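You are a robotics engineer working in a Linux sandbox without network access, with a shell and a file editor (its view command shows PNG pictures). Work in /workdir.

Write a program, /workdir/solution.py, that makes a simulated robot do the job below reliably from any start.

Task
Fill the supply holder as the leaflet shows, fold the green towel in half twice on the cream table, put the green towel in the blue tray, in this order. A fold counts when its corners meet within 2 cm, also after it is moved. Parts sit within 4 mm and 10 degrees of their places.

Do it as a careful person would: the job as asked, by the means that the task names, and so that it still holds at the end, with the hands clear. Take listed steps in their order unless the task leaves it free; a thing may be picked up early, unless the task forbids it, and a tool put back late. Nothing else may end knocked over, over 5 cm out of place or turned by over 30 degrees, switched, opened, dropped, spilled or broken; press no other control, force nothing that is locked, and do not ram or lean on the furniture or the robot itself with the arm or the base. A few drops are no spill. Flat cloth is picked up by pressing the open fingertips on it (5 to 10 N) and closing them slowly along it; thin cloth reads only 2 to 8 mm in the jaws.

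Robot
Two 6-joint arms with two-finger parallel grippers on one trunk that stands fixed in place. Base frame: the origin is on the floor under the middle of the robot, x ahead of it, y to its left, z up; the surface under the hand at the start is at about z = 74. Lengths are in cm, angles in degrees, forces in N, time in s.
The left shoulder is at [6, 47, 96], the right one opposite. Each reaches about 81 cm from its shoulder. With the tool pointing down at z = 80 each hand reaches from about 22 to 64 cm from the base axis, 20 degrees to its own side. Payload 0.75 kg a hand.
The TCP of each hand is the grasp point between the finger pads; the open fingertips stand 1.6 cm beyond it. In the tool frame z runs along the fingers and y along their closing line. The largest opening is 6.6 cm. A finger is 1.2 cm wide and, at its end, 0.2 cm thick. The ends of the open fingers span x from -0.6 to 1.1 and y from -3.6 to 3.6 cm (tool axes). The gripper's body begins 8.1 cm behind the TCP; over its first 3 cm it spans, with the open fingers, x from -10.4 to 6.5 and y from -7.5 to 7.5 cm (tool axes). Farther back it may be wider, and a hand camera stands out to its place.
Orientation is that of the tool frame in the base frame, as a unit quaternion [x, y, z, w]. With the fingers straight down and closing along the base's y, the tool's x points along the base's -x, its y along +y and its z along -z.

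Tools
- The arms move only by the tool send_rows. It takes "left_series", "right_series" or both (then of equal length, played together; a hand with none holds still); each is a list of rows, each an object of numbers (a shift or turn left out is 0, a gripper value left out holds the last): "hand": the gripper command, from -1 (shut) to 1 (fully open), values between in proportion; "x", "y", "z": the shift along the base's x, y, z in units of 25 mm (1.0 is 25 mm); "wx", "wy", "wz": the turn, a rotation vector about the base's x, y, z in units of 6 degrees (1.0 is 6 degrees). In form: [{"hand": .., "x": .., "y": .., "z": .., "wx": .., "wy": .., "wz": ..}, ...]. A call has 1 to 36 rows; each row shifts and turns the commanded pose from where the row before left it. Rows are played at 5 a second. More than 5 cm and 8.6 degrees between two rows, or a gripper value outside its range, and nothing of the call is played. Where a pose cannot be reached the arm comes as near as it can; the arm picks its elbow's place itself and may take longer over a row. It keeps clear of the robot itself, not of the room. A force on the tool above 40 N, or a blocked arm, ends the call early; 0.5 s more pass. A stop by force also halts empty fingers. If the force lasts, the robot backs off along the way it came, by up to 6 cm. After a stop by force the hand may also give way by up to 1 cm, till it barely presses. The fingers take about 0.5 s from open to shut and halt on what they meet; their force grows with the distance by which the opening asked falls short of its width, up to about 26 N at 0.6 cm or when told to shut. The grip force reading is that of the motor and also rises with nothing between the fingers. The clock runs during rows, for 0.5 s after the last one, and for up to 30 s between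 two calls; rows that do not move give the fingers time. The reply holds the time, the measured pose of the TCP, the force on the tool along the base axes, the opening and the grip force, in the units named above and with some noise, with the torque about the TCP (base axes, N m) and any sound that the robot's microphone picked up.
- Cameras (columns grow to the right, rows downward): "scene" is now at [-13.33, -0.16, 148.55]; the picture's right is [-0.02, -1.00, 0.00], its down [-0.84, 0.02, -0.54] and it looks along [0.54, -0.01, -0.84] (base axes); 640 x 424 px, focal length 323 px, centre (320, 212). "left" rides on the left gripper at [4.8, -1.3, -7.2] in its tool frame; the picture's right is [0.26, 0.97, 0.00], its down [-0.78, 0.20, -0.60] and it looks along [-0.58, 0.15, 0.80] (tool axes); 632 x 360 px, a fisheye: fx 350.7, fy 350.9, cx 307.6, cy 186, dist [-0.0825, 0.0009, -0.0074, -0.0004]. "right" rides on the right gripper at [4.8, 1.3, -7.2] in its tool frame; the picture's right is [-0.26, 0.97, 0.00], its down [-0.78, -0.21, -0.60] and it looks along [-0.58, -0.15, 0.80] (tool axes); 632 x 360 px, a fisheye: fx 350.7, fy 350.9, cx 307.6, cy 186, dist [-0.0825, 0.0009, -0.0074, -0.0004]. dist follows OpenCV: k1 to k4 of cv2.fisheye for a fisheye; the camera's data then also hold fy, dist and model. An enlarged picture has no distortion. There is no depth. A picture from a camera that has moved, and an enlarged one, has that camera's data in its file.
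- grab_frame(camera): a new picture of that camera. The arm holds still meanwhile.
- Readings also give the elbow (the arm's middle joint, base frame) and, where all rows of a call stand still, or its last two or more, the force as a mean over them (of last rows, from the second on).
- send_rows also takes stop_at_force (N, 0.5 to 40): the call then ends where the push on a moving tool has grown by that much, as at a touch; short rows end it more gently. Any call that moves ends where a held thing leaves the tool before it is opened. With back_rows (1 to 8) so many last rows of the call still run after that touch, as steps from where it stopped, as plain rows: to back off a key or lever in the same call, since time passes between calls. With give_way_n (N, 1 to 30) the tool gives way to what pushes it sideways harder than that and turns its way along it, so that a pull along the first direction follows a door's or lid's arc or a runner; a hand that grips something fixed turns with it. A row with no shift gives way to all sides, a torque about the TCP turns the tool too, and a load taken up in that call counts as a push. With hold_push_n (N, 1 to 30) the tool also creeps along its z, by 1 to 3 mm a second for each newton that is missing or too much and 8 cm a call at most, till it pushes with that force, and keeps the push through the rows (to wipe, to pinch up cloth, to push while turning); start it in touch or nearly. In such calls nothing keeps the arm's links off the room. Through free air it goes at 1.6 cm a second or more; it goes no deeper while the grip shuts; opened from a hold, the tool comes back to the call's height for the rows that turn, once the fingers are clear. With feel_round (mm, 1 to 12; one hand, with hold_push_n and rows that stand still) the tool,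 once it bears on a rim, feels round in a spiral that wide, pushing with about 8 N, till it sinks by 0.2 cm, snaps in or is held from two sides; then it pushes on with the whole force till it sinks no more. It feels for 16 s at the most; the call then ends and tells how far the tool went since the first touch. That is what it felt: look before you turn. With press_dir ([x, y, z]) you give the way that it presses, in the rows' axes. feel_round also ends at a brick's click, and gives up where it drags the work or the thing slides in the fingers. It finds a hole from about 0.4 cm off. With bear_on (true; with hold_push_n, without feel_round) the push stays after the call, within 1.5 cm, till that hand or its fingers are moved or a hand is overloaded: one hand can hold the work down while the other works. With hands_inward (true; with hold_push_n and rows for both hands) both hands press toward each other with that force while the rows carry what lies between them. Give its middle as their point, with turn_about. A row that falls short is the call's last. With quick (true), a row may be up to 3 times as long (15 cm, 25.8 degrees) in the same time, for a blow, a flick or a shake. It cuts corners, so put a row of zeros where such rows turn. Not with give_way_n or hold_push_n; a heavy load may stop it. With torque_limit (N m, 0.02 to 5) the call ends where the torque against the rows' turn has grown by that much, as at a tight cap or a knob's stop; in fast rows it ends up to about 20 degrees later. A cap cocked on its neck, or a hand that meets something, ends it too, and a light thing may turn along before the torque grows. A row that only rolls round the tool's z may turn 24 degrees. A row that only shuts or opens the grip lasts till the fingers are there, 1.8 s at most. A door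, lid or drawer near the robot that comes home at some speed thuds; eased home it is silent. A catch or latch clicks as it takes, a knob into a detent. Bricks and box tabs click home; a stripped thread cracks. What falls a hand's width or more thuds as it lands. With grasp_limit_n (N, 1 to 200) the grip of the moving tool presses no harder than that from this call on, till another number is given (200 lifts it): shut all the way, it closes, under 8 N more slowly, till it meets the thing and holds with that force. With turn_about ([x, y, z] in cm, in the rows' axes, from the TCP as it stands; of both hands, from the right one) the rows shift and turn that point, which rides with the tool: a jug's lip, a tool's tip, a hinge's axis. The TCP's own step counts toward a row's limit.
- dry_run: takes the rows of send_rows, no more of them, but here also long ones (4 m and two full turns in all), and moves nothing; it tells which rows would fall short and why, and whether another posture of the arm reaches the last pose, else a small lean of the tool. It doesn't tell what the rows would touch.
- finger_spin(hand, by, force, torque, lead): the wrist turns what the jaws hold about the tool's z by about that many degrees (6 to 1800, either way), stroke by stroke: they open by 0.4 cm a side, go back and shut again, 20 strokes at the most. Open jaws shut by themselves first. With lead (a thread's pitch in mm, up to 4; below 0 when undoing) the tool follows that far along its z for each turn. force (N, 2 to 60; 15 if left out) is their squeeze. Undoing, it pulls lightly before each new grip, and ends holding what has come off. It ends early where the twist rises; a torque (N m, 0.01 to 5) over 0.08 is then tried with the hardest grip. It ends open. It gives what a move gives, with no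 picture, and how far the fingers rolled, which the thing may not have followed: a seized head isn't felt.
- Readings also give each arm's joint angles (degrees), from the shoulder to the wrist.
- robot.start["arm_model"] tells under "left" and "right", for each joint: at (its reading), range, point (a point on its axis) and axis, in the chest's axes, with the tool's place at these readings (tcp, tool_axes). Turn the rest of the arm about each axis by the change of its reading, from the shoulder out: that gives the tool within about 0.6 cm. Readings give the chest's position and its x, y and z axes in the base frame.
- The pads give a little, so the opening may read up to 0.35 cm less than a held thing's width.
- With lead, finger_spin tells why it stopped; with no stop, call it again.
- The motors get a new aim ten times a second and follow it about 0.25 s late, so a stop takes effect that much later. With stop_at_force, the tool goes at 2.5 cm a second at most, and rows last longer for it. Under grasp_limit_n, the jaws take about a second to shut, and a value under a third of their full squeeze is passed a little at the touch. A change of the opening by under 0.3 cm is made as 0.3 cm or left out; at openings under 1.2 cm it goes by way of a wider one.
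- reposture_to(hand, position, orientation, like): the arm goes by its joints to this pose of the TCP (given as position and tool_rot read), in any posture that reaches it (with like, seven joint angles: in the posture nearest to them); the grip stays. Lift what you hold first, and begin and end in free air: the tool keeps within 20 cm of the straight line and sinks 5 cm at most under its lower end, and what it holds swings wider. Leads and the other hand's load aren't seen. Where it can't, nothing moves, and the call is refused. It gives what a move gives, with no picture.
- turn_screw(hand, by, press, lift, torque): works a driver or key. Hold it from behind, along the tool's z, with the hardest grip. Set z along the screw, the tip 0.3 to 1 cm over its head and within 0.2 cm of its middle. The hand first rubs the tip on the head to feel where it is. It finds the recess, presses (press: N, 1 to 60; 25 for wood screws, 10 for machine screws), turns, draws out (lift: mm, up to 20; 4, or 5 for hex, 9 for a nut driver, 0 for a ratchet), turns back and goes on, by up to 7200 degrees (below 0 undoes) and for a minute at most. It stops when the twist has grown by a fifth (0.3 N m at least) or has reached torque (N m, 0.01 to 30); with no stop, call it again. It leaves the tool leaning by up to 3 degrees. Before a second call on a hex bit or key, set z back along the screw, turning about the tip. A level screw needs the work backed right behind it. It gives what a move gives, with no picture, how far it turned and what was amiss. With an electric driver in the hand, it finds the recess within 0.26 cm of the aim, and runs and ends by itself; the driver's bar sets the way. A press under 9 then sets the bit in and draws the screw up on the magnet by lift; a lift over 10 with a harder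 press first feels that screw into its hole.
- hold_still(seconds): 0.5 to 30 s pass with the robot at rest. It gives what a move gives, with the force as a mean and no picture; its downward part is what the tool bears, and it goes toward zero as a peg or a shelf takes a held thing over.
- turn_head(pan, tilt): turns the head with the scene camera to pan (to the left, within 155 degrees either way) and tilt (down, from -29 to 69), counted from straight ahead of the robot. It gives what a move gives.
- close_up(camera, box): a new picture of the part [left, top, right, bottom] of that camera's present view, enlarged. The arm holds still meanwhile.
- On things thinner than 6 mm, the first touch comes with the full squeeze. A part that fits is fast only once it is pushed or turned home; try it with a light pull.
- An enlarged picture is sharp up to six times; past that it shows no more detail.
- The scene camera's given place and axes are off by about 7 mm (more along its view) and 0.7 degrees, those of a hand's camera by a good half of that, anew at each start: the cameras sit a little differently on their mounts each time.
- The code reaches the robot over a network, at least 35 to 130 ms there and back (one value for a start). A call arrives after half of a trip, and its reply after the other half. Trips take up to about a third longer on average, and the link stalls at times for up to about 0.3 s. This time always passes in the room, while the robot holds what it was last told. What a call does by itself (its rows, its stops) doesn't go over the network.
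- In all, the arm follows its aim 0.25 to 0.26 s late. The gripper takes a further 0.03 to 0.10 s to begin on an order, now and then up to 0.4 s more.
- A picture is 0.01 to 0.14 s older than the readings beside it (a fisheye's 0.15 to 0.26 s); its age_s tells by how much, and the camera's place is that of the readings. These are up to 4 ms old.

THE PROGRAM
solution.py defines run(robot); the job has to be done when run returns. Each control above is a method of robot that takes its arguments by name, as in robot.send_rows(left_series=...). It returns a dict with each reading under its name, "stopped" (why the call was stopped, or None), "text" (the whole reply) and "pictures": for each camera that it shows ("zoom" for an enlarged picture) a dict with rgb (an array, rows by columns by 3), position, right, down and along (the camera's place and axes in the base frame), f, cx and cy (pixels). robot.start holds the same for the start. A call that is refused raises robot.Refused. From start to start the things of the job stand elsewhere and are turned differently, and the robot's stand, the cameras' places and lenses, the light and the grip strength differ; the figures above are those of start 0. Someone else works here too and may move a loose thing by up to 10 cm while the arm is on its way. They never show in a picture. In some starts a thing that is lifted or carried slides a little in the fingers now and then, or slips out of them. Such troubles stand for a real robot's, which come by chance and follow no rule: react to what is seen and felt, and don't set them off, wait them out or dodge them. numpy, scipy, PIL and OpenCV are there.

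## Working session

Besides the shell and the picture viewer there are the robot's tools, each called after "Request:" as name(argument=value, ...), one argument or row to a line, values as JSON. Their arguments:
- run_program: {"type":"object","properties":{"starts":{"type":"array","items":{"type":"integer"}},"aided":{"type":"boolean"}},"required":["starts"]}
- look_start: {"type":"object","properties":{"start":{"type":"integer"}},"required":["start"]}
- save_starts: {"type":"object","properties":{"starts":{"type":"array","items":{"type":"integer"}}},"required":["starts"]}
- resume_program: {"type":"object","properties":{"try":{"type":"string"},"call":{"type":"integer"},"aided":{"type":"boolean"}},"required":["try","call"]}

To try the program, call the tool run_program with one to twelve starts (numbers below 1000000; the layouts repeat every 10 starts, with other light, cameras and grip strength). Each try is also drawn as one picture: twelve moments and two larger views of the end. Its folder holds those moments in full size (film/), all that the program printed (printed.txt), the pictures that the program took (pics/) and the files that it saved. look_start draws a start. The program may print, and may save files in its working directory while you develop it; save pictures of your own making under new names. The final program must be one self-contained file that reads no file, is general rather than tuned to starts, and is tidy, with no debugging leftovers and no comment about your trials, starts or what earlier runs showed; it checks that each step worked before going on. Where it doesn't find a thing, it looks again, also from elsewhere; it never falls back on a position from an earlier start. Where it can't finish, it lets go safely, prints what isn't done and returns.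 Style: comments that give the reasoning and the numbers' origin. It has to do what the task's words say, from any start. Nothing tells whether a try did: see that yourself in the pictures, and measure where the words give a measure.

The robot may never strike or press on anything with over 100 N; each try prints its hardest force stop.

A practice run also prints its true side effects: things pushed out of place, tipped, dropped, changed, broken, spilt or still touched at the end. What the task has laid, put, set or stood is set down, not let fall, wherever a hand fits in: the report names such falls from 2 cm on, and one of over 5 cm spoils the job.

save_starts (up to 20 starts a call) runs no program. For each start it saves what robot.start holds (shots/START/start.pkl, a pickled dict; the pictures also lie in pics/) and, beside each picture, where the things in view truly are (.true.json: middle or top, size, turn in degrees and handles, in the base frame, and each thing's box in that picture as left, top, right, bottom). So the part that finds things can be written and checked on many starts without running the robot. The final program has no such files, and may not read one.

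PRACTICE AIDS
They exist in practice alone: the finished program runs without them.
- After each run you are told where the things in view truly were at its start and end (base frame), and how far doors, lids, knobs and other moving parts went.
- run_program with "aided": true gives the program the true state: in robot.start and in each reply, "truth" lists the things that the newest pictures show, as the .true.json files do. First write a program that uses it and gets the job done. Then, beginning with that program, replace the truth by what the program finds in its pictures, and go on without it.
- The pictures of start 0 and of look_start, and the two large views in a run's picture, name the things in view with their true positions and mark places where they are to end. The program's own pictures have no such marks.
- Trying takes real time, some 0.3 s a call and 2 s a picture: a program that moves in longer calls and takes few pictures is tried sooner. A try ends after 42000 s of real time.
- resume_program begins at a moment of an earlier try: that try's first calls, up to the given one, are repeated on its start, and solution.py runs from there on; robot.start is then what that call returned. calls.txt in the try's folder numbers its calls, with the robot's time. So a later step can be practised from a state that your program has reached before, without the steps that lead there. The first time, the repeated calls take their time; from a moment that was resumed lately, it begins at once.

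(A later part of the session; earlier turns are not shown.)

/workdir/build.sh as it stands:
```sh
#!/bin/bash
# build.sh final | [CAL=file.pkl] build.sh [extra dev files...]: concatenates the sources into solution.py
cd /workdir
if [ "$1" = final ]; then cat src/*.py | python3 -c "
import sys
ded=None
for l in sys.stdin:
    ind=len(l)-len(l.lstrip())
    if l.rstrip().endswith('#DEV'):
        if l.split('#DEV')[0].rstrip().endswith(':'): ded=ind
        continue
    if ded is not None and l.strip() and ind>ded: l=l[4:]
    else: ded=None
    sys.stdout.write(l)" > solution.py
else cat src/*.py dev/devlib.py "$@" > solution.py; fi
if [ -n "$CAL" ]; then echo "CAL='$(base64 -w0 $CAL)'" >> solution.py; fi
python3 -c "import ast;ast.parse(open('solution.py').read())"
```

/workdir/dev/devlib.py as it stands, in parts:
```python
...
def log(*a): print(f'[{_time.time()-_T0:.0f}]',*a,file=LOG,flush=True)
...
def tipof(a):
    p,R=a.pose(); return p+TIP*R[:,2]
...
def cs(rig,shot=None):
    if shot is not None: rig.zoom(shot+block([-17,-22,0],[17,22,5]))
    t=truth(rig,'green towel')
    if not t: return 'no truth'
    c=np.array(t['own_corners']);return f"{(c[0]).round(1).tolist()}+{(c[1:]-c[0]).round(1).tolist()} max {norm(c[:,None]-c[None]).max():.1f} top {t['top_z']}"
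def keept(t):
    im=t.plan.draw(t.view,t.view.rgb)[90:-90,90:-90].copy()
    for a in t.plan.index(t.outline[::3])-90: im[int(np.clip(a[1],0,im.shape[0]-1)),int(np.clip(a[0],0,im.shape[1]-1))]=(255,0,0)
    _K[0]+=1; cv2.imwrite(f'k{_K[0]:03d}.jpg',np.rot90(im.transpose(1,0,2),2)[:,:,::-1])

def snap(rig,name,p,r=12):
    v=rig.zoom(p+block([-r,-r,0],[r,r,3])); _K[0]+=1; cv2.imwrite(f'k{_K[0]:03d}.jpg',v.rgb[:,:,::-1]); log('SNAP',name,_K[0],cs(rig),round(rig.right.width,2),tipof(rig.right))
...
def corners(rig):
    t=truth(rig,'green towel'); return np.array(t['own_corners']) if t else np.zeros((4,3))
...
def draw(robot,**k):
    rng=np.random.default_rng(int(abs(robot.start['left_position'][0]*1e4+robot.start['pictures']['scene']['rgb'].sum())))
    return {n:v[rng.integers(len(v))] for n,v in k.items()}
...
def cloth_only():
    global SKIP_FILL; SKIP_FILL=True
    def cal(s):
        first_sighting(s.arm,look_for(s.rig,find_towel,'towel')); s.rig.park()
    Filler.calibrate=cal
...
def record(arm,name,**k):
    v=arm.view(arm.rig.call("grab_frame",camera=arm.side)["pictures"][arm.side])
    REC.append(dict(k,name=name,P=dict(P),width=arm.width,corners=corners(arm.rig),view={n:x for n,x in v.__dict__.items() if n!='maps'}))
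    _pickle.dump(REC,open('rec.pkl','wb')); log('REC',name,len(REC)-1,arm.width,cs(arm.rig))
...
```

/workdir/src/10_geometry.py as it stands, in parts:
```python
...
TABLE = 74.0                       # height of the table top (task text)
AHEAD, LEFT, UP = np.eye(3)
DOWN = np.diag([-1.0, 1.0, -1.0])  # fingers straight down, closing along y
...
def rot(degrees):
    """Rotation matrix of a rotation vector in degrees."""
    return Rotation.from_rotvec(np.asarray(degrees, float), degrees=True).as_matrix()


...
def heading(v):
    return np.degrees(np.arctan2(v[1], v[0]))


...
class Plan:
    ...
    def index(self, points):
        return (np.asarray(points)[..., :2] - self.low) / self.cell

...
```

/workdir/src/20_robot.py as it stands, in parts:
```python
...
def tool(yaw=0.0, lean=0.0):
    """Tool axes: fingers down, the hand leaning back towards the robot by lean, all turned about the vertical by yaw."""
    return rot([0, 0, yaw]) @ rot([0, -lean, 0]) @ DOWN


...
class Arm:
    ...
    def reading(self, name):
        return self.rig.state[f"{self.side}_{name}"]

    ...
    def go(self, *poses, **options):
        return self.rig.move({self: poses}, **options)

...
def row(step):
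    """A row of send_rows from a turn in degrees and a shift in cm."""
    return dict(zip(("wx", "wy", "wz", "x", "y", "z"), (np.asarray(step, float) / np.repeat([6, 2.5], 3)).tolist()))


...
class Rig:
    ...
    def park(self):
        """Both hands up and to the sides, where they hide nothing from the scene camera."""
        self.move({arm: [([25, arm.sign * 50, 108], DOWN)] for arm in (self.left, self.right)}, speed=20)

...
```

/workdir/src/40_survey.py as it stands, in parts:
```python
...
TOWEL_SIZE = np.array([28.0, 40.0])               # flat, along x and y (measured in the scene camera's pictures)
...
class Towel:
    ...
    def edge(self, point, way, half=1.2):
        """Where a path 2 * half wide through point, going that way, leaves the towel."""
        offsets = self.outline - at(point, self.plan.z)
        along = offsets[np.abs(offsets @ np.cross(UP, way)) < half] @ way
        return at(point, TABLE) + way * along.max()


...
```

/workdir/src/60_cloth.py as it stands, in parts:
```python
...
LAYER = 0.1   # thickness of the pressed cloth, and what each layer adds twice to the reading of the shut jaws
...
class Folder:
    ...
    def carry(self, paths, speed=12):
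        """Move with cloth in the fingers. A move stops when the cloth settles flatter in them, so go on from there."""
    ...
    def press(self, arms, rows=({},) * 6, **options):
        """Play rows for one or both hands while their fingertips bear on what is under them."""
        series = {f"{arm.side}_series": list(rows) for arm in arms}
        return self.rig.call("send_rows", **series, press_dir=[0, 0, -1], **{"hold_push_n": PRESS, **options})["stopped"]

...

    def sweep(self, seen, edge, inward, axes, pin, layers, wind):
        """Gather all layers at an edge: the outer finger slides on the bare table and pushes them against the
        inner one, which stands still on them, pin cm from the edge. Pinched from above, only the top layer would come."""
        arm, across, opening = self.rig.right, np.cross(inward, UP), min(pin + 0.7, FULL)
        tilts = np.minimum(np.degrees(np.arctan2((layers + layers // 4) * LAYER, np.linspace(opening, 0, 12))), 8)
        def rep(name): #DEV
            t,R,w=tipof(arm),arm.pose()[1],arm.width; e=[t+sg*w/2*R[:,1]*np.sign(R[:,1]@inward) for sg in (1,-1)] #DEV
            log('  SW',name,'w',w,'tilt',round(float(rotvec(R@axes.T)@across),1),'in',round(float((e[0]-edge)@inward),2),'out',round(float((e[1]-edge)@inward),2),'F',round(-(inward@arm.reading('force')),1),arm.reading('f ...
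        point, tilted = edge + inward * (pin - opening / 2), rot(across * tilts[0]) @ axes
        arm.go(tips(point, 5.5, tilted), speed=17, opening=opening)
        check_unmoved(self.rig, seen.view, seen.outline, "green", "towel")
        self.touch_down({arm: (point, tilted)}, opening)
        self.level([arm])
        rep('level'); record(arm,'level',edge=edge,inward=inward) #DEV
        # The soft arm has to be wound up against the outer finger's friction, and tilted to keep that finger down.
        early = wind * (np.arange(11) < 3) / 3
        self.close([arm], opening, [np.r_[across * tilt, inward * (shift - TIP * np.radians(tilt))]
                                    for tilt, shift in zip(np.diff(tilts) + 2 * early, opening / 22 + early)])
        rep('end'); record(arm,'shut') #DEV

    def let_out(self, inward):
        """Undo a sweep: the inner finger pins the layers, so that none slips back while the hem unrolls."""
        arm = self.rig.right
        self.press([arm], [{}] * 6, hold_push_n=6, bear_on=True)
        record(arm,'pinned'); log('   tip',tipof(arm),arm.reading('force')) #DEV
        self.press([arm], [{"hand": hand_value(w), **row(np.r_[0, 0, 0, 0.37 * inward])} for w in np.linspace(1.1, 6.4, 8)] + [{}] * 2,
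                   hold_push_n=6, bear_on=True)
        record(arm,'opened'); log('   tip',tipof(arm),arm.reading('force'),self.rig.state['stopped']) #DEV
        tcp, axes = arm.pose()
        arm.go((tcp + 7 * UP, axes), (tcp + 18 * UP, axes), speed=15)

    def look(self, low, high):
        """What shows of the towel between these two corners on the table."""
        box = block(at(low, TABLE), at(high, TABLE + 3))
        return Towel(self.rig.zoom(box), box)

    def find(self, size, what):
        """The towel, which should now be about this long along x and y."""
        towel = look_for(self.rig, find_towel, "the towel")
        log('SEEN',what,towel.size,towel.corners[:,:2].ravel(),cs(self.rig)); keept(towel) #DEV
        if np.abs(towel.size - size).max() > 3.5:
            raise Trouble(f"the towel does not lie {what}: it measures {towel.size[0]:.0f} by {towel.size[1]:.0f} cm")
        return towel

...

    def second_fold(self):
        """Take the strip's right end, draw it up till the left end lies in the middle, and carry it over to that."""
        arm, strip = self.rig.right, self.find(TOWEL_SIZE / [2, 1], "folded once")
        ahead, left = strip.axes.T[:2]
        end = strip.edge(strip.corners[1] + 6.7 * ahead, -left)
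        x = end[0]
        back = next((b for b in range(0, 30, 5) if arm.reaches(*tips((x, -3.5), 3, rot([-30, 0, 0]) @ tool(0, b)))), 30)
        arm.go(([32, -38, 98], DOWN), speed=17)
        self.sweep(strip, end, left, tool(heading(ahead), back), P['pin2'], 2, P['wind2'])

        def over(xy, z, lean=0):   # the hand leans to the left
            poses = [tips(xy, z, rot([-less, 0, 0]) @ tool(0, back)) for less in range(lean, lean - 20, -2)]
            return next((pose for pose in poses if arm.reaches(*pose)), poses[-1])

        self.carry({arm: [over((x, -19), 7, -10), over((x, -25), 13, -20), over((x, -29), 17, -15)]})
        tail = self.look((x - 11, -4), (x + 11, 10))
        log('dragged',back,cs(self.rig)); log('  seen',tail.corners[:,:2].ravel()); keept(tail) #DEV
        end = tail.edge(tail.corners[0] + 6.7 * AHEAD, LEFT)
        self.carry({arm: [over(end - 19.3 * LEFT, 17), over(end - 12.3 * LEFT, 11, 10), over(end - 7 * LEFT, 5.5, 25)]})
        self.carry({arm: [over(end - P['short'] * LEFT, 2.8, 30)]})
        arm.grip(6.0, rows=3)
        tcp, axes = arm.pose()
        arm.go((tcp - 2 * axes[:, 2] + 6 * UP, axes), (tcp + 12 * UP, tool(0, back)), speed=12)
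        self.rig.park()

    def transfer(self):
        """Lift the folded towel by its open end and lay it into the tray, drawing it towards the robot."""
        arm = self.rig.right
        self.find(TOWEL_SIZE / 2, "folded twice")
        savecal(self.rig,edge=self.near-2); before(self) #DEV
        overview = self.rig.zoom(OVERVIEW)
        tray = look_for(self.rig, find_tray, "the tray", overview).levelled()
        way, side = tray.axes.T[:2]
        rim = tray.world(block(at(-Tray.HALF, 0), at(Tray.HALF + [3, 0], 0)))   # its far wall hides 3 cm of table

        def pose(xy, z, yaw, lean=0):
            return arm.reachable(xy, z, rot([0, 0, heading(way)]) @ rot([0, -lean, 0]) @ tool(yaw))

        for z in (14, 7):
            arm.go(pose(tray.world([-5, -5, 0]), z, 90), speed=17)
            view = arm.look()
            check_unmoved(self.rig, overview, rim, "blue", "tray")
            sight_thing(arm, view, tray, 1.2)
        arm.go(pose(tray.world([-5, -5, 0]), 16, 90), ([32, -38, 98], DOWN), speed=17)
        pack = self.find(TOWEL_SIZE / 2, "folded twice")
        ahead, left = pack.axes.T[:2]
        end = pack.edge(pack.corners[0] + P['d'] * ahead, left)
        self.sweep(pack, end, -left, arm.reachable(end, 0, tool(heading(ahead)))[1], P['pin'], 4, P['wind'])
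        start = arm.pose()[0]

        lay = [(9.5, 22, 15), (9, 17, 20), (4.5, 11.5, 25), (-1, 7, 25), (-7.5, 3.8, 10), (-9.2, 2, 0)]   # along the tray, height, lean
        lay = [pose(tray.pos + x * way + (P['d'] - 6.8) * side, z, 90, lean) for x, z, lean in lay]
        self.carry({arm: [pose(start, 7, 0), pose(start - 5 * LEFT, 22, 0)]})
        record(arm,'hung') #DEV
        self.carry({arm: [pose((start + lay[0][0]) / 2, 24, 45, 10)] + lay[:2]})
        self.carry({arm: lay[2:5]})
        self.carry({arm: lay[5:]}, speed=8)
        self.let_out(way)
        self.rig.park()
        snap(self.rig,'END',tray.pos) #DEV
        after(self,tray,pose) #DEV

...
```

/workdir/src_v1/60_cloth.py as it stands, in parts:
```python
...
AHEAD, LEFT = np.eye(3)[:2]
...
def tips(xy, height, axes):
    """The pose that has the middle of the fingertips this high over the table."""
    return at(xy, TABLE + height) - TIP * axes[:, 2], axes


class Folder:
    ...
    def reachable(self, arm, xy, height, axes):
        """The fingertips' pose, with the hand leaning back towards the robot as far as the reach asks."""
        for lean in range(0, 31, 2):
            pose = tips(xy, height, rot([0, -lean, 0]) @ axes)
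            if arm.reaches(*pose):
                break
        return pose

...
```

View /tmp/m.png

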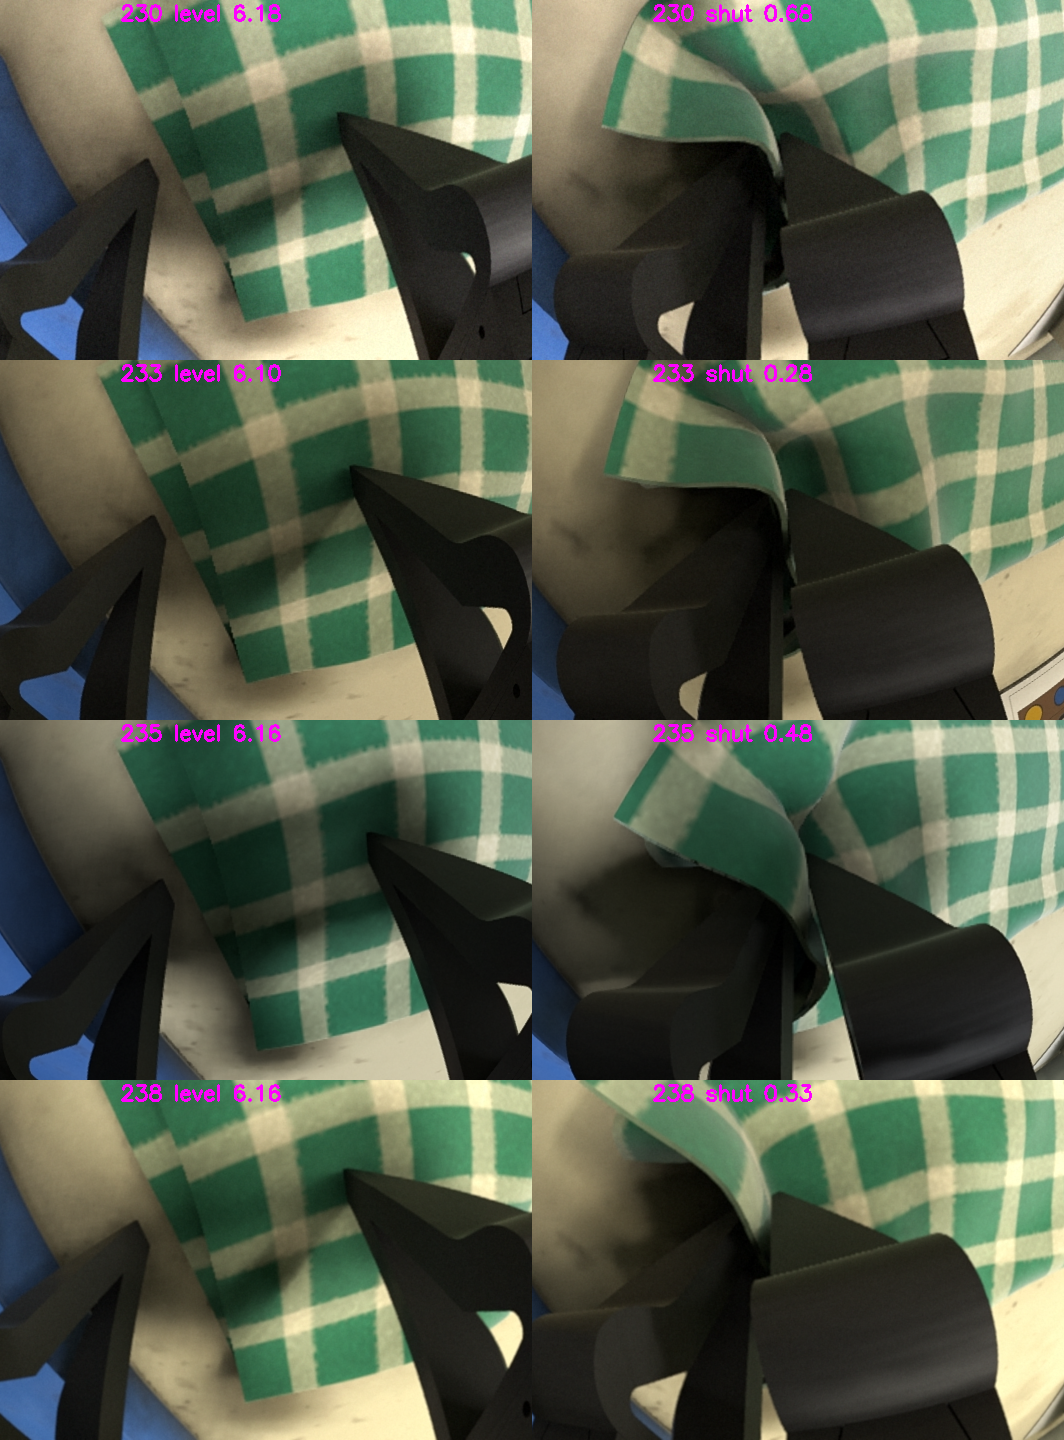

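```bash
cd /workdir; cat > dev/t_f2.py <<'E'
import glob,re,sys
for n in sys.argv[1:]:
  for d in sorted(glob.glob(f'runs/{n}_*')):
    try: L=open(d+'/log.txt').read().split('\n')
    except: continue
    g=lambda p:next((l for l in L if p in l),'')
    var=re.findall(r"'(d2|pin2|wind2)': ([\d.]+)",g('VAR'))
    s1=re.search(r'\+(\[\[.*\]\])',g('SEEN folded once')); c=eval(s1.group(1)) if s1 else None
    lv=re.sub(r'.*level ','',g('SW level')); en=re.sub(r'.*end ','',g('SW end'))
    dr=re.sub(r'.*dragged ','',g('dragged')); dr=re.sub(r' max.*','',dr).replace(' ','')
    s2=re.search(r'\+(\[\[.*\]\]) max (\S+) top (\S+)',g('SEEN folded twice'))
    t=re.search(r'F (\S+) (\S+) T (\S+)',lv); w=re.search(r'w (\S+)',en); tl=re.search(r'tilt (\S+)',lv)
    print(d[5:8],d[-3:],' '.join(v for _,v in var),'dx',c and round(c[1][0]-c[0][0],1),'tilt',tl and tl.group(1),'FT',t and t.groups()[1:],'w',w and w.group(1),dr[:62],'|',s2 and ' '.join(s2.groups()).replace(', ',','))
E
python3 dev/t_f2.py 068 069 070 072 073 | tr -d "'" | cut -c1-200
```

```text
068 230 5.5 dx 0.6 tilt 1.8 FT (10.0, -0.15) w 0.68 30[30.5,1.2,74.2]+[[3.5,-28.7,19.1],[4.8,-32.9,15.0],[0.3,-1.2 | [[0.9,0.0,0.2],[0.9,-0.6,0.6],[0.3,-1.3,-0.1]] 1.5 76.1
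068 231 5.5 dx 0.7 tilt 1.0 FT (15.4, -0.15) w 0.6 25[32.8,0.6,74.1]+[[0.0,-31.1,17.4],[3.9,-33.5,14.6],[-0.7,-1. | [[0.2,-0.2,0.2],[0.6,-0.1,1.1],[-0.6,-1.7,0.0]] 2.3 78.0
068 235 5.5 dx 0.5 tilt 1.6 FT (20.2, 0.48) w 0.7 25[31.3,0.5,74.2]+[[1.9,-30.4,17.4],[5.5,-34.2,13.9],[0.4,-1.3 | [[-0.6,-0.5,0.1],[-0.2,-0.8,1.3],[0.4,-1.3,-0.1]] 1.6 76.1
068 237 5.5 dx 0.5 tilt 1.7 FT (18.8, 0.06) w 0.71 30[36.0,0.4,74.2]+[[2.8,-29.2,18.4],[5.9,-34.7,13.6],[0.5,-1.3 | [[-0.4,0.0,0.3],[-0.2,-0.6,0.7],[0.5,-1.3,-0.1]] 1.6 76.0
069 230 5.5 0.3 dx 0.5 tilt 1.8 FT (9.6, -0.11) w 0.78 30[31.0,1.4,74.3]+[[2.6,-28.7,18.8],[3.9,-33.6,14.7],[0.7,-1.1 | [[0.6,-0.2,0.1],[0.8,-0.5,0.3],[0.7,-1.1,-0.2]] 1.3 76.4
069 232 5.5 0.3 dx 0.5 tilt 1.3 FT (20.4, 0.46) w 0.3 20[32.3,0.0,74.1]+[[1.3,-33.3,16.1],[3.7,-34.2,14.9],[0.2,-1.4 | [[-0.7,-0.9,0.3],[-0.3,-0.8,0.6],[0.2,-1.4,-0.1]] 1.4 76.3
069 235 5.5 0.3 dx 1.2 tilt 1.5 FT (16.3, 0.22) w 0.29 25[32.6,0.8,74.1]+[[2.3,-34.3,14.4],[4.1,-34.7,14.1],[0.2,-1.4 | [[-0.8,-0.5,0.2],[0.1,-0.1,0.5],[0.2,-1.5,-0.1]] 1.5 76.5
069 237 5.5 0.3 dx 0.3 tilt 1.8 FT (18.7, 0.42) w 0.61 30[35.8,0.2,74.2]+[[3.7,-32.3,16.5],[4.8,-33.9,14.1],[0.1,-1.3 | [[0.2,-0.4,0.2],[-0.1,-1.4,1.6],[0.1,-1.4,0.0]] 2.1 76.2
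070 230  dx 0.7 tilt 1.7 FT (11.9, -0.28) w 0.76 30[31.1,1.0,74.2]+[[3.1,-28.1,18.6],[5.1,-32.7,13.9],[0.3,-1.3 | [[0.4,0.1,0.2],[0.5,-1.0,2.2],[0.3,-1.3,-0.1]] 2.5 76.5
070 232  dx 0.3 tilt 1.5 FT (21.7, 0.59) w 1.2 20[31.0,-0.2,74.2]+[[3.2,-26.8,19.8],[5.1,-32.2,14.9],[0.2,-1. | [[3.7,-1.9,0.2],[0.3,-3.3,4.6],[0.2,-1.2,-0.1]] 5.7 78.8
070 233  dx 0.8 tilt 1.7 FT (13.7, -0.05) w 0.66 30[32.7,1.0,74.1]+[[1.2,-33.4,15.5],[3.4,-34.0,13.9],[0.3,-1.4 | [[-0.1,-0.8,0.3],[0.6,-0.5,0.8],[0.3,-1.5,-0.1]] 1.5 76.5
070 235  dx 1.3 tilt 1.4 FT (12.5, -0.2) w 0.85 25[32.1,0.8,74.1]+[[2.4,-33.7,15.5],[4.5,-34.0,14.5],[0.2,-1.5 | [[-0.9,-0.4,0.2],[0.3,-0.2,0.8],[0.2,-1.5,-0.1]] 1.6 76.1
070 237  dx 0.2 tilt 1.8 FT (19.0, 0.49) w 0.68 30[37.0,0.0,74.2]+[[1.9,-32.4,16.1],[5.8,-32.8,14.0],[-0.1,-1. | [[0.1,-0.3,0.5],[0.9,-0.2,0.7],[-0.1,-1.3,-0.1]] 1.7 76.5
070 238  dx 0.4 tilt 0.8 FT (11.3, -0.34) w 0.68 30[32.1,1.8,74.2]+[[0.3,-31.7,16.9],[4.0,-33.7,14.2],[0.3,-1.3 | [[0.2,-0.7,0.2],[0.7,-0.9,1.3],[0.3,-1.3,-0.1]] 1.7 76.2
070 244  dx 1.5 tilt 1.6 FT (11.5, -0.23) w 0.66 20[30.9,0.3,74.2]+[[2.0,-33.0,16.6],[4.8,-33.2,14.5],[0.9,-1.2 | [[1.0,0.3,0.2],[1.9,0.1,1.2],[0.9,-1.2,-0.1]] 2.2 76.8
070 246  dx 1.2 tilt 1.8 FT (13.6, -0.1) w 0.29 25[28.3,0.0,74.2]+[[3.0,-31.6,17.0],[6.7,-32.3,14.8],[0.4,-1.2 | [[1.6,0.8,0.2],[1.3,-0.2,0.3],[0.5,-1.3,-0.1]] 2.4 77.4
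072 230 8.4 dx 1.6 tilt 1.8 FT (9.3, -0.04) w 0.41 30[29.8,0.0,74.3]+[[5.0,-31.7,16.7],[7.4,-31.2,14.4],[1.3,-0.5 | [[2.2,1.0,0.5],[3.1,-1.9,3.6],[1.3,-0.5,-0.2]] 5.1 78.6
072 232 7.0 dx 0.5 tilt 1.5 FT (19.7, 0.58) w 0.42 20[31.4,0.2,74.2]+[[1.3,-31.7,17.8],[4.0,-32.8,14.9],[0.5,-1.3 | [[0.6,-0.5,0.2],[1.0,-1.0,1.8],[0.5,-1.3,-0.1]] 2.3 76.6
072 233 8.4 dx 0.5 tilt 1.8 FT (15.5, -0.13) w 0.32 25[32.2,-0.7,74.1]+[[2.8,-32.0,16.7],[4.4,-31.6,15.0],[0.2,-1. | [[1.9,1.5,0.4],[2.2,-5.4,3.8],[0.2,-1.4,-0.1]] 7.7 78.0
072 235 8.4 dx 1.2 tilt 1.5 FT (15.8, 0.14) w 0.42 25[32.7,0.7,74.2]+[[2.0,-32.8,16.0],[4.2,-33.0,15.5],[0.7,-1.5 | [[1.2,-0.6,0.2],[2.5,-0.7,1.5],[0.7,-1.5,-0.1]] 3.0 76.9
072 237 8.4 dx 0.3 tilt 1.7 FT (13.8, -0.02) w 0.82 30[36.8,0.4,74.2]+[[4.8,-34.0,14.6],[5.0,-34.4,13.4],[0.4,-1.2 | [[1.4,0.3,0.3],[0.8,-0.8,0.7],[0.4,-1.2,-0.1]] 1.8 76.2
072 238 7.0 dx 0.5 tilt 1.1 FT (14.8, 0.08) w 0.32 25[32.1,1.7,74.2]+[[1.0,-31.2,17.5],[3.6,-32.5,14.6],[0.6,-1.2 | [[1.2,-0.4,0.1],[1.3,-1.0,1.6],[0.6,-1.2,-0.2]] 2.3 77.2
072 244 8.4 dx 0.7 tilt 1.8 FT (16.8, 0.18) w 0.78 20[28.6,-2.2,74.2]+[[6.3,-31.0,16.0],[9.2,-31.8,13.1],[1.7,0.6 | [[1.6,0.8,0.2],[1.7,0.0,2.7],[1.7,0.6,-0.1]] 3.2 79.0
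072 246 8.4 dx 1.3 tilt 1.8 FT (16.2, -0.17) w 0.29 25[32.0,1.3,74.2]+[[0.6,-33.7,14.2],[2.9,-33.9,13.6],[0.8,-1.4 | [[1.2,-0.7,0.2],[2.2,-0.5,1.2],[0.7,-1.4,-0.1]] 2.6 76.7
073 230  dx 0.6 tilt 1.8 FT (18.1, 0.46) w 0.68 0[31.2,1.6,74.2]+[[1.5,-29.2,19.0],[4.6,-32.7,14.9],[0.3,-1.3, | [[-0.4,-1.7,0.3],[0.1,-1.7,1.0],[0.1,-1.4,-0.1]] 2.0 76.3
073 232  dx 0.2 tilt 1.6 FT (15.9, -0.09) w 0.28 0[31.6,-0.1,74.2]+[[1.6,-31.8,17.8],[4.4,-34.1,14.9],[0.0,-1.2 | [[-0.3,-1.0,0.3],[-0.6,-1.3,1.4],[-0.1,-1.2,-0.1]] 2.0 78.5
073 233  dx 0.4 tilt 1.9 FT (18.8, 0.4) w 0.28 0[31.0,0.5,74.2]+[[1.8,-28.9,19.2],[4.5,-32.7,14.8],[0.6,-1.2, | [[0.4,-1.2,0.2],[0.8,-1.5,1.3],[0.5,-1.3,-0.1]] 2.1 76.4
073 235  dx 1.1 tilt 1.6 FT (20.6, 0.4) w 0.48 0[28.7,-0.9,74.3]+[[5.1,-30.9,18.6],[7.0,-31.4,14.8],[0.9,-0.7 | [[0.9,0.9,0.1],[2.4,2.2,0.7],[0.9,-0.8,-0.1]] 3.4 79.2
073 237  dx 0.2 tilt 1.6 FT (14.4, -0.1) w 0.27 0[36.4,-0.3,74.2]+[[2.5,-31.8,17.7],[3.8,-32.5,15.0],[0.2,-1.0 | [[-0.1,-1.1,0.3],[0.1,-1.3,1.0],[0.1,-1.1,-0.1]] 1.6 76.9
073 238  dx 0.7 tilt 1.3 FT (16.2, -0.09) w 0.33 0[31.3,1.2,74.2]+[[2.9,-32.2,17.4],[4.9,-32.1,15.4],[0.6,-1.1, | [[0.3,-1.3,0.2],[0.9,-1.3,0.8],[0.6,-1.1,-0.1]] 1.8 76.3
073 244  dx 0.8 tilt 1.9 FT (15.4, 0.09) w 0.28 0[30.3,-0.3,74.2]+[[3.6,-32.6,17.1],[5.4,-32.4,15.2],[0.4,-1.2 | [[0.7,-0.9,0.3],[1.3,-0.7,1.1],[0.5,-1.2,-0.1]] 1.8 76.2
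073 246  dx 1.1 tilt 1.6 FT (20.2, -0.06) w 0.62 0[30.0,0.9,74.2]+[[1.9,-32.3,17.3],[4.9,-32.4,15.0],[0.5,-1.2, | [[1.1,-0.8,0.3],[1.8,-0.9,1.1],[0.5,-1.2,-0.1]] 2.3 76.1
```

```bash
cd /workdir; cp src/60_cloth.py dev/cloth_070.py; python3 - <<'E'
s=open('src/60_cloth.py').read()
a=s.index('    def second_fold(self):'); b=s.index('    def transfer(self):')
s=s[:a]+'''    def second_fold(self):
        """Take the strip's right end, draw it up till the left end lies in the middle, and carry it over to that."""
        arm, strip = self.rig.right, self.find(TOWEL_SIZE / [2, 1], "folded once")
        ahead, left = strip.axes.T[:2]
        # Held in its middle, the end stays flat; held off it, the longer side droops.
        end = strip.edge(strip.edge(strip.corners[1] + 5 * ahead + 4 * left, -ahead) + 6.9 * ahead, -left)
        x = end[0]
        arm.go(([32, -38, 98], DOWN), speed=17)
        self.sweep(strip, end, left, tool(heading(ahead)), P['pin2'], P['thick2'], P['wind2'])

        def over(xy, z, lean, turn=0):   # the hand leans to the left
            return arm.reachable(xy, z, rot([0, 0, turn]) @ rot([-lean, 0, 0]) @ DOWN)

        self.carry({arm: [over((x, -19), 7, -10), over((x, -25), 13, -20), over((x, -29), 17, -15)]})
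        snap(self.rig,'HUNG',np.array([x,-15,TABLE+4]),17) #DEV
        tail = self.look((x - 13, -8), (x + 12, 8))
        log('dragged',0,cs(self.rig)); log('  seen',tail.corners[:,:2].ravel()); keept(tail) #DEV
        side = [tail.edge(tail.corners[0] + 5 * AHEAD - back * LEFT, -AHEAD, 0.5) for back in (1.5, 7)]
        turn = np.clip(heading(side[0] - side[1]) - 91, -8, 8)   # the towel's own edge runs a degree askew
        ahead, left = rot([0, 0, turn]).T[:2]
        # The held end lands a little beyond the hand's line, and the more so the more the drag has turned the tail.
        end = tail.edge(side[0] + (6.0 - 0.13 * np.clip(turn, -5, 3)) * ahead, left)
        log('  turn',round(turn,1),'end',end) #DEV
        self.carry({arm: [over(end - back * left, z, lean, turn) for back, z, lean in ((19.3, 17, 0), (12.3, 11, 10), (6.9, 5.5, 10))]})
        self.carry({arm: [over(end - P['short'] * left, 1.5, -2, turn)]}, speed=8)
        self.let_out(left, 0.5, 6)
        arm.go(over(end - 22 * LEFT, 14, 0), speed=17, opening=0)
        self.pat(self.look((x - 13, -8), (x + 12, 8)).corners[0] + 1.3 * ahead - P['pat'] * left, left)
        self.rig.park()

    def pat(self, point, outward):
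        """The grip has left the top layer's corner bent up: come at it from behind and press it flat."""
        arm, behind = self.rig.right, point - 2.5 * outward
        log('  before pat',point,cs(self.rig)) #DEV
        arm.go(tips(behind, 9, DOWN), tips(behind, 4, DOWN), speed=17)
        arm.go(tips(behind, 1.9, DOWN), tips(point, 1.4, DOWN), speed=5)
        self.press([arm], hold_push_n=6, bear_on=True)
        log('   pat',tipof(arm)-point,arm.reading('force')); record(arm,'pat') #DEV
        arm.go(tips(point, 8, DOWN), speed=12)

'''+s[b:]
s=s.replace('''    def let_out(self, inward):''','''    def let_out(self, way, step, rows):''')
s=s.replace('''row(np.r_[0, 0, 0, 0.37 * inward])} for w in np.linspace(1.1, 6.4, 8)] + [{}] * 2,''','''row(np.r_[0, 0, 0, step * way])} for w in np.linspace(1.2, 6.4, rows)] + [{}] * 2,''')
s=s.replace("self.let_out(way)","self.let_out(way, 0.37, 8)")
s=s.replace("def sweep(self, seen, edge, inward, axes, pin, layers, wind):","def sweep(self, seen, edge, inward, axes, pin, thickness, wind):")
s=s.replace("np.arctan2((layers + layers // 4) * LAYER, np.linspace","np.arctan2(thickness, np.linspace")
s=s.replace("P['pin'], 4, P['wind'])","P['pin'], 0.5, P['wind'])")
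s=s.replace("arm.go((tcp + 7 * UP, axes), (tcp + 18 * UP, axes), speed=15)","arm.go((tcp + 7 * UP, axes), (tcp + 14 * UP, axes), speed=15)")
open('src/60_cloth.py','w').write(s)
E
cat > dev/exp45.py <<'E'
_run=run
def run(robot):
    global P; cloth_only()
    P=draw(robot,short=[4.2],pin2=[5.3],wind2=[0.3],thick2=[0.11],pat=[2.0],d=[2.5],pin=[5.9],wind=[1.5])
    _run(robot)
E
./build.sh dev/exp45.py && python3 dev/mock.py | tail -3
```

```text
All done.
mock ok, calls 89
```

Request:
run_program(
  starts=[300,301,302,303,304,305,306,307],
  aided=true,
)

```text
start 300: the program ran to its end; ended at 165 s after 132 calls; force stops 0; side effects: none; picture: runs/074_start300/film.png
truly, at the start (base frame, cm): green wire spool middle [43.4, 43.2, 75.5], turned -92.0 degrees; red wire spool middle [40.3, 54.5, 75.5], turned -176.0 degrees; black wire spool middle [36.3, 27.5, 75.5], turned -26.0 degrees; glue bottle middle [49.8, 50.3, 77.9], turned -51.0 degrees; blue fuse jar middle [36.3, 34.7, 76.1], turned -118.0 degrees; yellow grease pot middle [34.6, 42.6, 75.6], turned 12.0 degrees; green towel middle [42.1, 2.2, 74.1], its own corners [[26.1, 21.8, 74.1], [29.5, -18.2, 74.1], [57.2, -16.9, 74.1], [53.8, 23.1, 74.1]], 100% lying open; cream table top [60.0, 1.5, 74.0], turned -90.0 degrees; towel tray top [45.0, -33.0, 74.4], turned -90.0 degrees; leaflet middle [75.4, 29.7, 87.3], turned -102.0 degrees; blue tray middle [45.0, -33.0, 75.7], turned -90.0 degrees
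truly, at the end (base frame, cm): green wire spool middle [43.4, 43.2, 75.5], turned -92.0 degrees; red wire spool middle [40.3, 54.5, 75.5], turned -176.0 degrees; black wire spool middle [36.3, 27.5, 75.5], turned -26.0 degrees; glue bottle middle [49.8, 50.3, 77.9], turned -51.0 degrees; blue fuse jar middle [36.3, 34.7, 76.1], turned -118.0 degrees; yellow grease pot middle [34.6, 42.6, 75.6], turned 12.0 degrees; green towel middle [46.0, -33.3, 75.1], its own corners [[37.0, -40.5, 74.5], [37.4, -40.6, 74.7], [37.4, -39.7, 75.0], [38.5, -39.7, 74.5]], 27% lying open; cream table top [60.0, 1.5, 74.0], turned -90.0 degrees; towel tray top [45.0, -33.0, 74.4], turned -90.0 degrees; blue tray middle [45.0, -33.0, 75.7], turned -90.0 degrees
All done.

start 301: the program ran to its end; ended at 174 s after 132 calls; force stops 0; side effects: none; picture: runs/074_start301/film.png
truly, at the start (base frame, cm): green wire spool middle [42.2, 47.9, 75.5], turned -106.0 degrees; red wire spool middle [43.5, 39.5, 75.5], turned 169.0 degrees; black wire spool middle [41.1, 29.8, 75.5], turned 156.0 degrees; glue bottle middle [32.7, 34.9, 77.9], turned -107.0 degrees; blue fuse jar middle [29.2, 43.0, 76.1], turned 176.0 degrees; yellow grease pot middle [32.2, 53.2, 75.6], turned 138.0 degrees; green towel middle [50.4, 0.6, 74.1], its own corners [[35.0, 20.6, 74.1], [37.2, -19.4, 74.1], [64.9, -19.0, 74.1], [62.7, 21.1, 74.1]], 100% lying open; cream table top [60.0, 1.5, 74.0], turned -90.0 degrees; towel tray top [45.0, -33.0, 74.4], turned -90.0 degrees; blue tray middle [45.0, -33.0, 75.7], turned -90.0 degrees
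truly, at the end (base frame, cm): green wire spool middle [42.2, 47.9, 75.5], turned -106.0 degrees; red wire spool middle [43.5, 39.5, 75.5], turned 169.0 degrees; black wire spool middle [41.1, 29.8, 75.5], turned 156.0 degrees; glue bottle middle [32.7, 34.9, 77.9], turned -107.0 degrees; blue fuse jar middle [29.2, 43.0, 76.1], turned 176.0 degrees; yellow grease pot middle [32.2, 53.2, 75.6], turned 138.0 degrees; green towel middle [45.6, -33.1, 74.9], its own corners [[37.5, -41.3, 74.5], [37.9, -41.6, 74.6], [37.7, -40.8, 76.0], [39.1, -40.6, 74.5]], 28% lying open; cream table top [60.0, 1.5, 74.0], turned -90.0 degrees; towel tray top [45.0, -33.0, 74.4], turned -90.0 degrees; blue tray middle [45.0, -33.0, 75.7], turned -90.0 degrees
All done.

start 302: the program ran to its end; ended at 171 s after 134 calls; force stops 0; side effects: none; picture: runs/074_start302/film.png
truly, at the start (base frame, cm): green wire spool middle [55.9, 51.4, 75.5], turned 69.0 degrees; red wire spool middle [49.5, 28.3, 75.5], turned -66.0 degrees; black wire spool middle [38.4, 42.5, 75.5], turned -151.0 degrees; glue bottle middle [38.4, 33.8, 77.9], turned 66.0 degrees; blue fuse jar middle [33.7, 53.8, 76.1], turned 80.0 degrees; yellow grease pot middle [43.2, 53.1, 75.6], turned -28.0 degrees; green towel middle [51.9, 0.5, 74.1], its own corners [[34.6, 18.9, 74.1], [40.8, -20.7, 74.1], [68.3, -17.5, 74.1], [62.1, 22.1, 74.1]], 100% lying open; cream table top [65.0, 1.5, 74.0], turned -90.0 degrees; towel tray top [50.0, -33.0, 74.4], turned -90.0 degrees; blue tray middle [50.0, -33.0, 75.7], turned -90.0 degrees
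truly, at the end (base frame, cm): green wire spool middle [55.9, 51.4, 75.5], turned 69.0 degrees; red wire spool middle [49.5, 28.3, 75.5], turned -66.0 degrees; black wire spool middle [38.4, 42.5, 75.5], turned -151.0 degrees; glue bottle middle [38.4, 33.8, 77.9], turned 66.0 degrees; blue fuse jar middle [33.7, 53.8, 76.1], turned 80.0 degrees; yellow grease pot middle [43.2, 53.1, 75.6], turned -28.0 degrees; green towel middle [50.2, -32.6, 74.9], its own corners [[42.1, -40.7, 74.5], [42.4, -41.1, 74.6], [42.3, -40.6, 75.7], [43.7, -40.2, 74.5]], 27% lying open; cream table top [65.0, 1.5, 74.0], turned -90.0 degrees; towel tray top [50.0, -33.0, 74.4], turned -90.0 degrees; blue tray middle [50.0, -33.0, 75.7], turned -90.0 degrees
All done.

start 303: the program ran to its end; ended at 177 s after 132 calls; force stops 0; side effects: none; picture: runs/074_start303/film.png
truly, at the start (base frame, cm): green wire spool middle [32.6, 54.3, 75.5], turned -175.0 degrees; red wire spool middle [37.7, 35.2, 75.5], turned -91.0 degrees; black wire spool middle [39.2, 27.9, 75.5], turned 89.0 degrees; glue bottle middle [47.2, 51.1, 77.9], turned -42.0 degrees; blue fuse jar middle [44.4, 42.1, 76.1], turned -132.0 degrees; yellow grease pot middle [30.3, 42.2, 75.6], turned -99.0 degrees; green towel middle [46.2, -1.3, 74.1], its own corners [[30.3, 18.4, 74.1], [33.5, -21.6, 74.1], [61.2, -20.5, 74.1], [58.0, 19.5, 74.1]], 100% lying open; cream table top [60.0, 1.5, 74.0], turned -90.0 degrees; towel tray top [45.0, -33.0, 74.4], turned -90.0 degrees; leaflet middle [75.7, 21.2, 87.3], turned -91.0 degrees; blue tray middle [45.0, -33.0, 75.7], turned -90.0 degrees
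truly, at the end (base frame, cm): green wire spool middle [32.6, 54.3, 75.5], turned -175.0 degrees; red wire spool middle [37.7, 35.2, 75.5], turned -91.0 degrees; black wire spool middle [39.2, 27.9, 75.5], turned 89.0 degrees; glue bottle middle [47.2, 51.1, 77.9], turned -42.0 degrees; blue fuse jar middle [44.4, 42.1, 76.1], turned -132.0 degrees; yellow grease pot middle [30.3, 42.2, 75.6], turned -99.0 degrees; green towel middle [46.3, -35.0, 75.4], its own corners [[37.1, -39.2, 74.5], [36.7, -39.8, 76.4], [36.8, -39.2, 76.7], [39.2, -39.7, 74.6]], 25% lying open; cream table top [60.0, 1.5, 74.0], turned -90.0 degrees; towel tray top [45.0, -33.0, 74.4], turned -90.0 degrees; blue tray middle [45.0, -33.0, 75.7], turned -90.0 degrees
All done.

start 304: the program ran to its end; ended at 168 s after 132 calls; force stops 0; side effects: none; picture: runs/074_start304/film.png
truly, at the start (base frame, cm): green wire spool middle [44.1, 29.9, 75.5], turned 84.0 degrees; red wire spool middle [34.8, 27.6, 75.5], turned 148.0 degrees; black wire spool middle [34.0, 43.8, 75.5], turned 72.0 degrees; glue bottle middle [42.9, 53.7, 77.9], turned -149.0 degrees; blue fuse jar middle [55.1, 51.4, 76.1], turned 86.0 degrees; yellow grease pot middle [30.4, 36.1, 75.6], turned 148.0 degrees; green towel middle [47.6, -1.1, 74.1], its own corners [[31.8, 18.6, 74.1], [34.8, -21.4, 74.1], [62.5, -20.4, 74.1], [59.5, 19.6, 74.1]], 100% lying open; cream table top [60.0, 1.5, 74.0], turned -90.0 degrees; towel tray top [45.0, -33.0, 74.4], turned -90.0 degrees; blue tray middle [45.0, -33.0, 75.7], turned -90.0 degrees
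truly, at the end (base frame, cm): green wire spool middle [44.1, 29.9, 75.5], turned 84.0 degrees; red wire spool middle [34.8, 27.6, 75.5], turned 148.0 degrees; black wire spool middle [34.0, 43.8, 75.5], turned 72.0 degrees; glue bottle middle [42.9, 53.7, 77.9], turned -149.0 degrees; blue fuse jar middle [55.1, 51.4, 76.1], turned 86.0 degrees; yellow grease pot middle [30.4, 36.1, 75.6], turned 148.0 degrees; green towel middle [46.1, -32.9, 74.9], its own corners [[37.4, -40.3, 74.5], [37.5, -40.8, 74.6], [37.4, -40.0, 75.7], [38.9, -39.8, 74.5]], 27% lying open; cream table top [60.0, 1.5, 74.0], turned -90.0 degrees; towel tray top [45.0, -33.0, 74.4], turned -90.0 degrees; blue tray middle [45.0, -33.0, 75.7], turned -90.0 degrees
All done.

start 305: the program ran to its end; ended at 166 s after 132 calls; force stops 0; side effects: none; picture: runs/074_start305/film.png
truly, at the start (base frame, cm): green wire spool middle [48.8, 53.8, 75.5], turned -96.0 degrees; red wire spool middle [43.5, 30.4, 75.5], turned 112.0 degrees; black wire spool middle [36.6, 29.2, 75.5], turned -179.0 degrees; glue bottle middle [39.0, 47.2, 77.9], turned -130.0 degrees; blue fuse jar middle [27.7, 30.0, 76.1], turned -71.0 degrees; yellow grease pot middle [38.1, 39.0, 75.6], turned 31.0 degrees; green towel middle [50.7, 0.0, 74.1], its own corners [[35.8, 20.4, 74.1], [37.0, -19.7, 74.1], [64.7, -19.9, 74.1], [63.5, 20.2, 74.1]], 100% lying open; cream table top [60.0, 1.5, 74.0], turned -90.0 degrees; towel tray top [45.0, -33.0, 74.4], turned -90.0 degrees; blue tray middle [45.0, -33.0, 75.7], turned -90.0 degrees
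truly, at the end (base frame, cm): green wire spool middle [48.8, 53.8, 75.5], turned -96.0 degrees; red wire spool middle [43.5, 30.4, 75.5], turned 112.0 degrees; black wire spool middle [36.6, 29.2, 75.5], turned -179.0 degrees; glue bottle middle [39.0, 47.2, 77.9], turned -130.0 degrees; blue fuse jar middle [27.7, 30.0, 76.1], turned -71.0 degrees; yellow grease pot middle [38.1, 39.0, 75.6], turned 31.0 degrees; green towel middle [46.2, -33.3, 75.1], its own corners [[37.1, -40.5, 74.5], [37.4, -40.5, 74.7], [37.6, -39.4, 75.0], [38.7, -39.7, 74.5]], 27% lying open; cream table top [60.0, 1.5, 74.0], turned -90.0 degrees; towel tray top [45.0, -33.0, 74.4], turned -90.0 degrees; blue tray middle [45.0, -33.0, 75.7], turned -90.0 degrees
All done.

start 306: the program ran to its end; ended at 169 s after 133 calls; force stops 0; side effects: none; picture: runs/074_start306/film.png
truly, at the start (base frame, cm): green wire spool middle [37.6, 50.0, 75.5], turned 9.0 degrees; red wire spool middle [33.7, 41.1, 75.5], turned 110.0 degrees; black wire spool middle [39.0, 30.3, 75.5], turned -22.0 degrees; glue bottle middle [30.3, 33.9, 77.9], turned 122.0 degrees; blue fuse jar middle [26.6, 51.7, 76.1], turned -160.0 degrees; yellow grease pot middle [26.2, 41.6, 75.6], turned 119.0 degrees; green towel middle [43.9, 1.6, 74.1], its own corners [[30.1, 22.7, 74.1], [29.3, -17.4, 74.1], [57.0, -19.0, 74.1], [57.8, 21.1, 74.1]], 100% lying open; cream table top [55.0, 1.5, 74.0], turned -90.0 degrees; towel tray top [40.0, -33.0, 74.4], turned -90.0 degrees; blue tray middle [40.0, -33.0, 75.7], turned -90.0 degrees; leaflet middle [71.9, 22.1, 87.3], turned -93.0 degrees
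truly, at the end (base frame, cm): green wire spool middle [37.6, 50.0, 75.5], turned 9.0 degrees; red wire spool middle [33.7, 41.1, 75.5], turned 110.0 degrees; black wire spool middle [39.0, 30.3, 75.5], turned -22.0 degrees; glue bottle middle [30.3, 33.9, 77.9], turned 122.0 degrees; blue fuse jar middle [26.6, 51.7, 76.1], turned -160.0 degrees; yellow grease pot middle [26.2, 41.6, 75.6], turned 119.0 degrees; green towel middle [41.1, -33.1, 75.0], its own corners [[32.0, -40.2, 74.5], [32.3, -40.2, 74.7], [32.2, -39.8, 75.0], [33.5, -39.8, 74.5]], 26% lying open; cream table top [55.0, 1.5, 74.0], turned -90.0 degrees; towel tray top [40.0, -33.0, 74.4], turned -90.0 degrees; blue tray middle [40.0, -33.0, 75.7], turned -90.0 degrees
All done.

start 307: the program ran to its end; ended at 172 s after 138 calls; force stops 0; side effects: none; picture: runs/074_start307/film.png
truly, at the start (base frame, cm): green wire spool middle [46.6, 47.4, 75.5], turned 171.0 degrees; red wire spool middle [42.5, 29.0, 75.5], turned -100.0 degrees; black wire spool middle [51.5, 30.7, 75.5], turned -166.0 degrees; glue bottle middle [49.1, 37.0, 77.9], turned -175.0 degrees; blue fuse jar middle [42.7, 37.4, 76.1], turned 32.0 degrees; yellow grease pot middle [62.8, 51.9, 75.6], turned 32.0 degrees; green towel middle [52.9, -1.1, 74.1], its own corners [[37.3, 18.7, 74.1], [40.0, -21.3, 74.1], [67.6, -20.5, 74.1], [65.0, 19.5, 74.1]], 100% lying open; cream table top [70.0, 1.5, 74.0], turned -90.0 degrees; towel tray top [55.0, -33.0, 74.4], turned -90.0 degrees
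truly, at the end (base frame, cm): green wire spool middle [46.6, 47.4, 75.5], turned 171.0 degrees; red wire spool middle [42.5, 29.0, 75.5], turned -100.0 degrees; black wire spool middle [51.5, 30.7, 75.5], turned -166.0 degrees; glue bottle middle [49.1, 37.0, 77.9], turned -175.0 degrees; blue fuse jar middle [42.7, 37.4, 76.1], turned 32.0 degrees; yellow grease pot middle [62.8, 51.9, 75.6], turned 32.0 degrees; green towel middle [56.8, -33.6, 75.1], its own corners [[47.4, -39.7, 74.5], [47.4, -39.9, 75.7], [47.3, -39.8, 76.0], [49.6, -40.2, 74.5]], 27% lying open; cream table top [70.0, 1.5, 74.0], turned -90.0 degrees; towel tray top [55.0, -33.0, 74.4], turned -90.0 degrees
All done.
```

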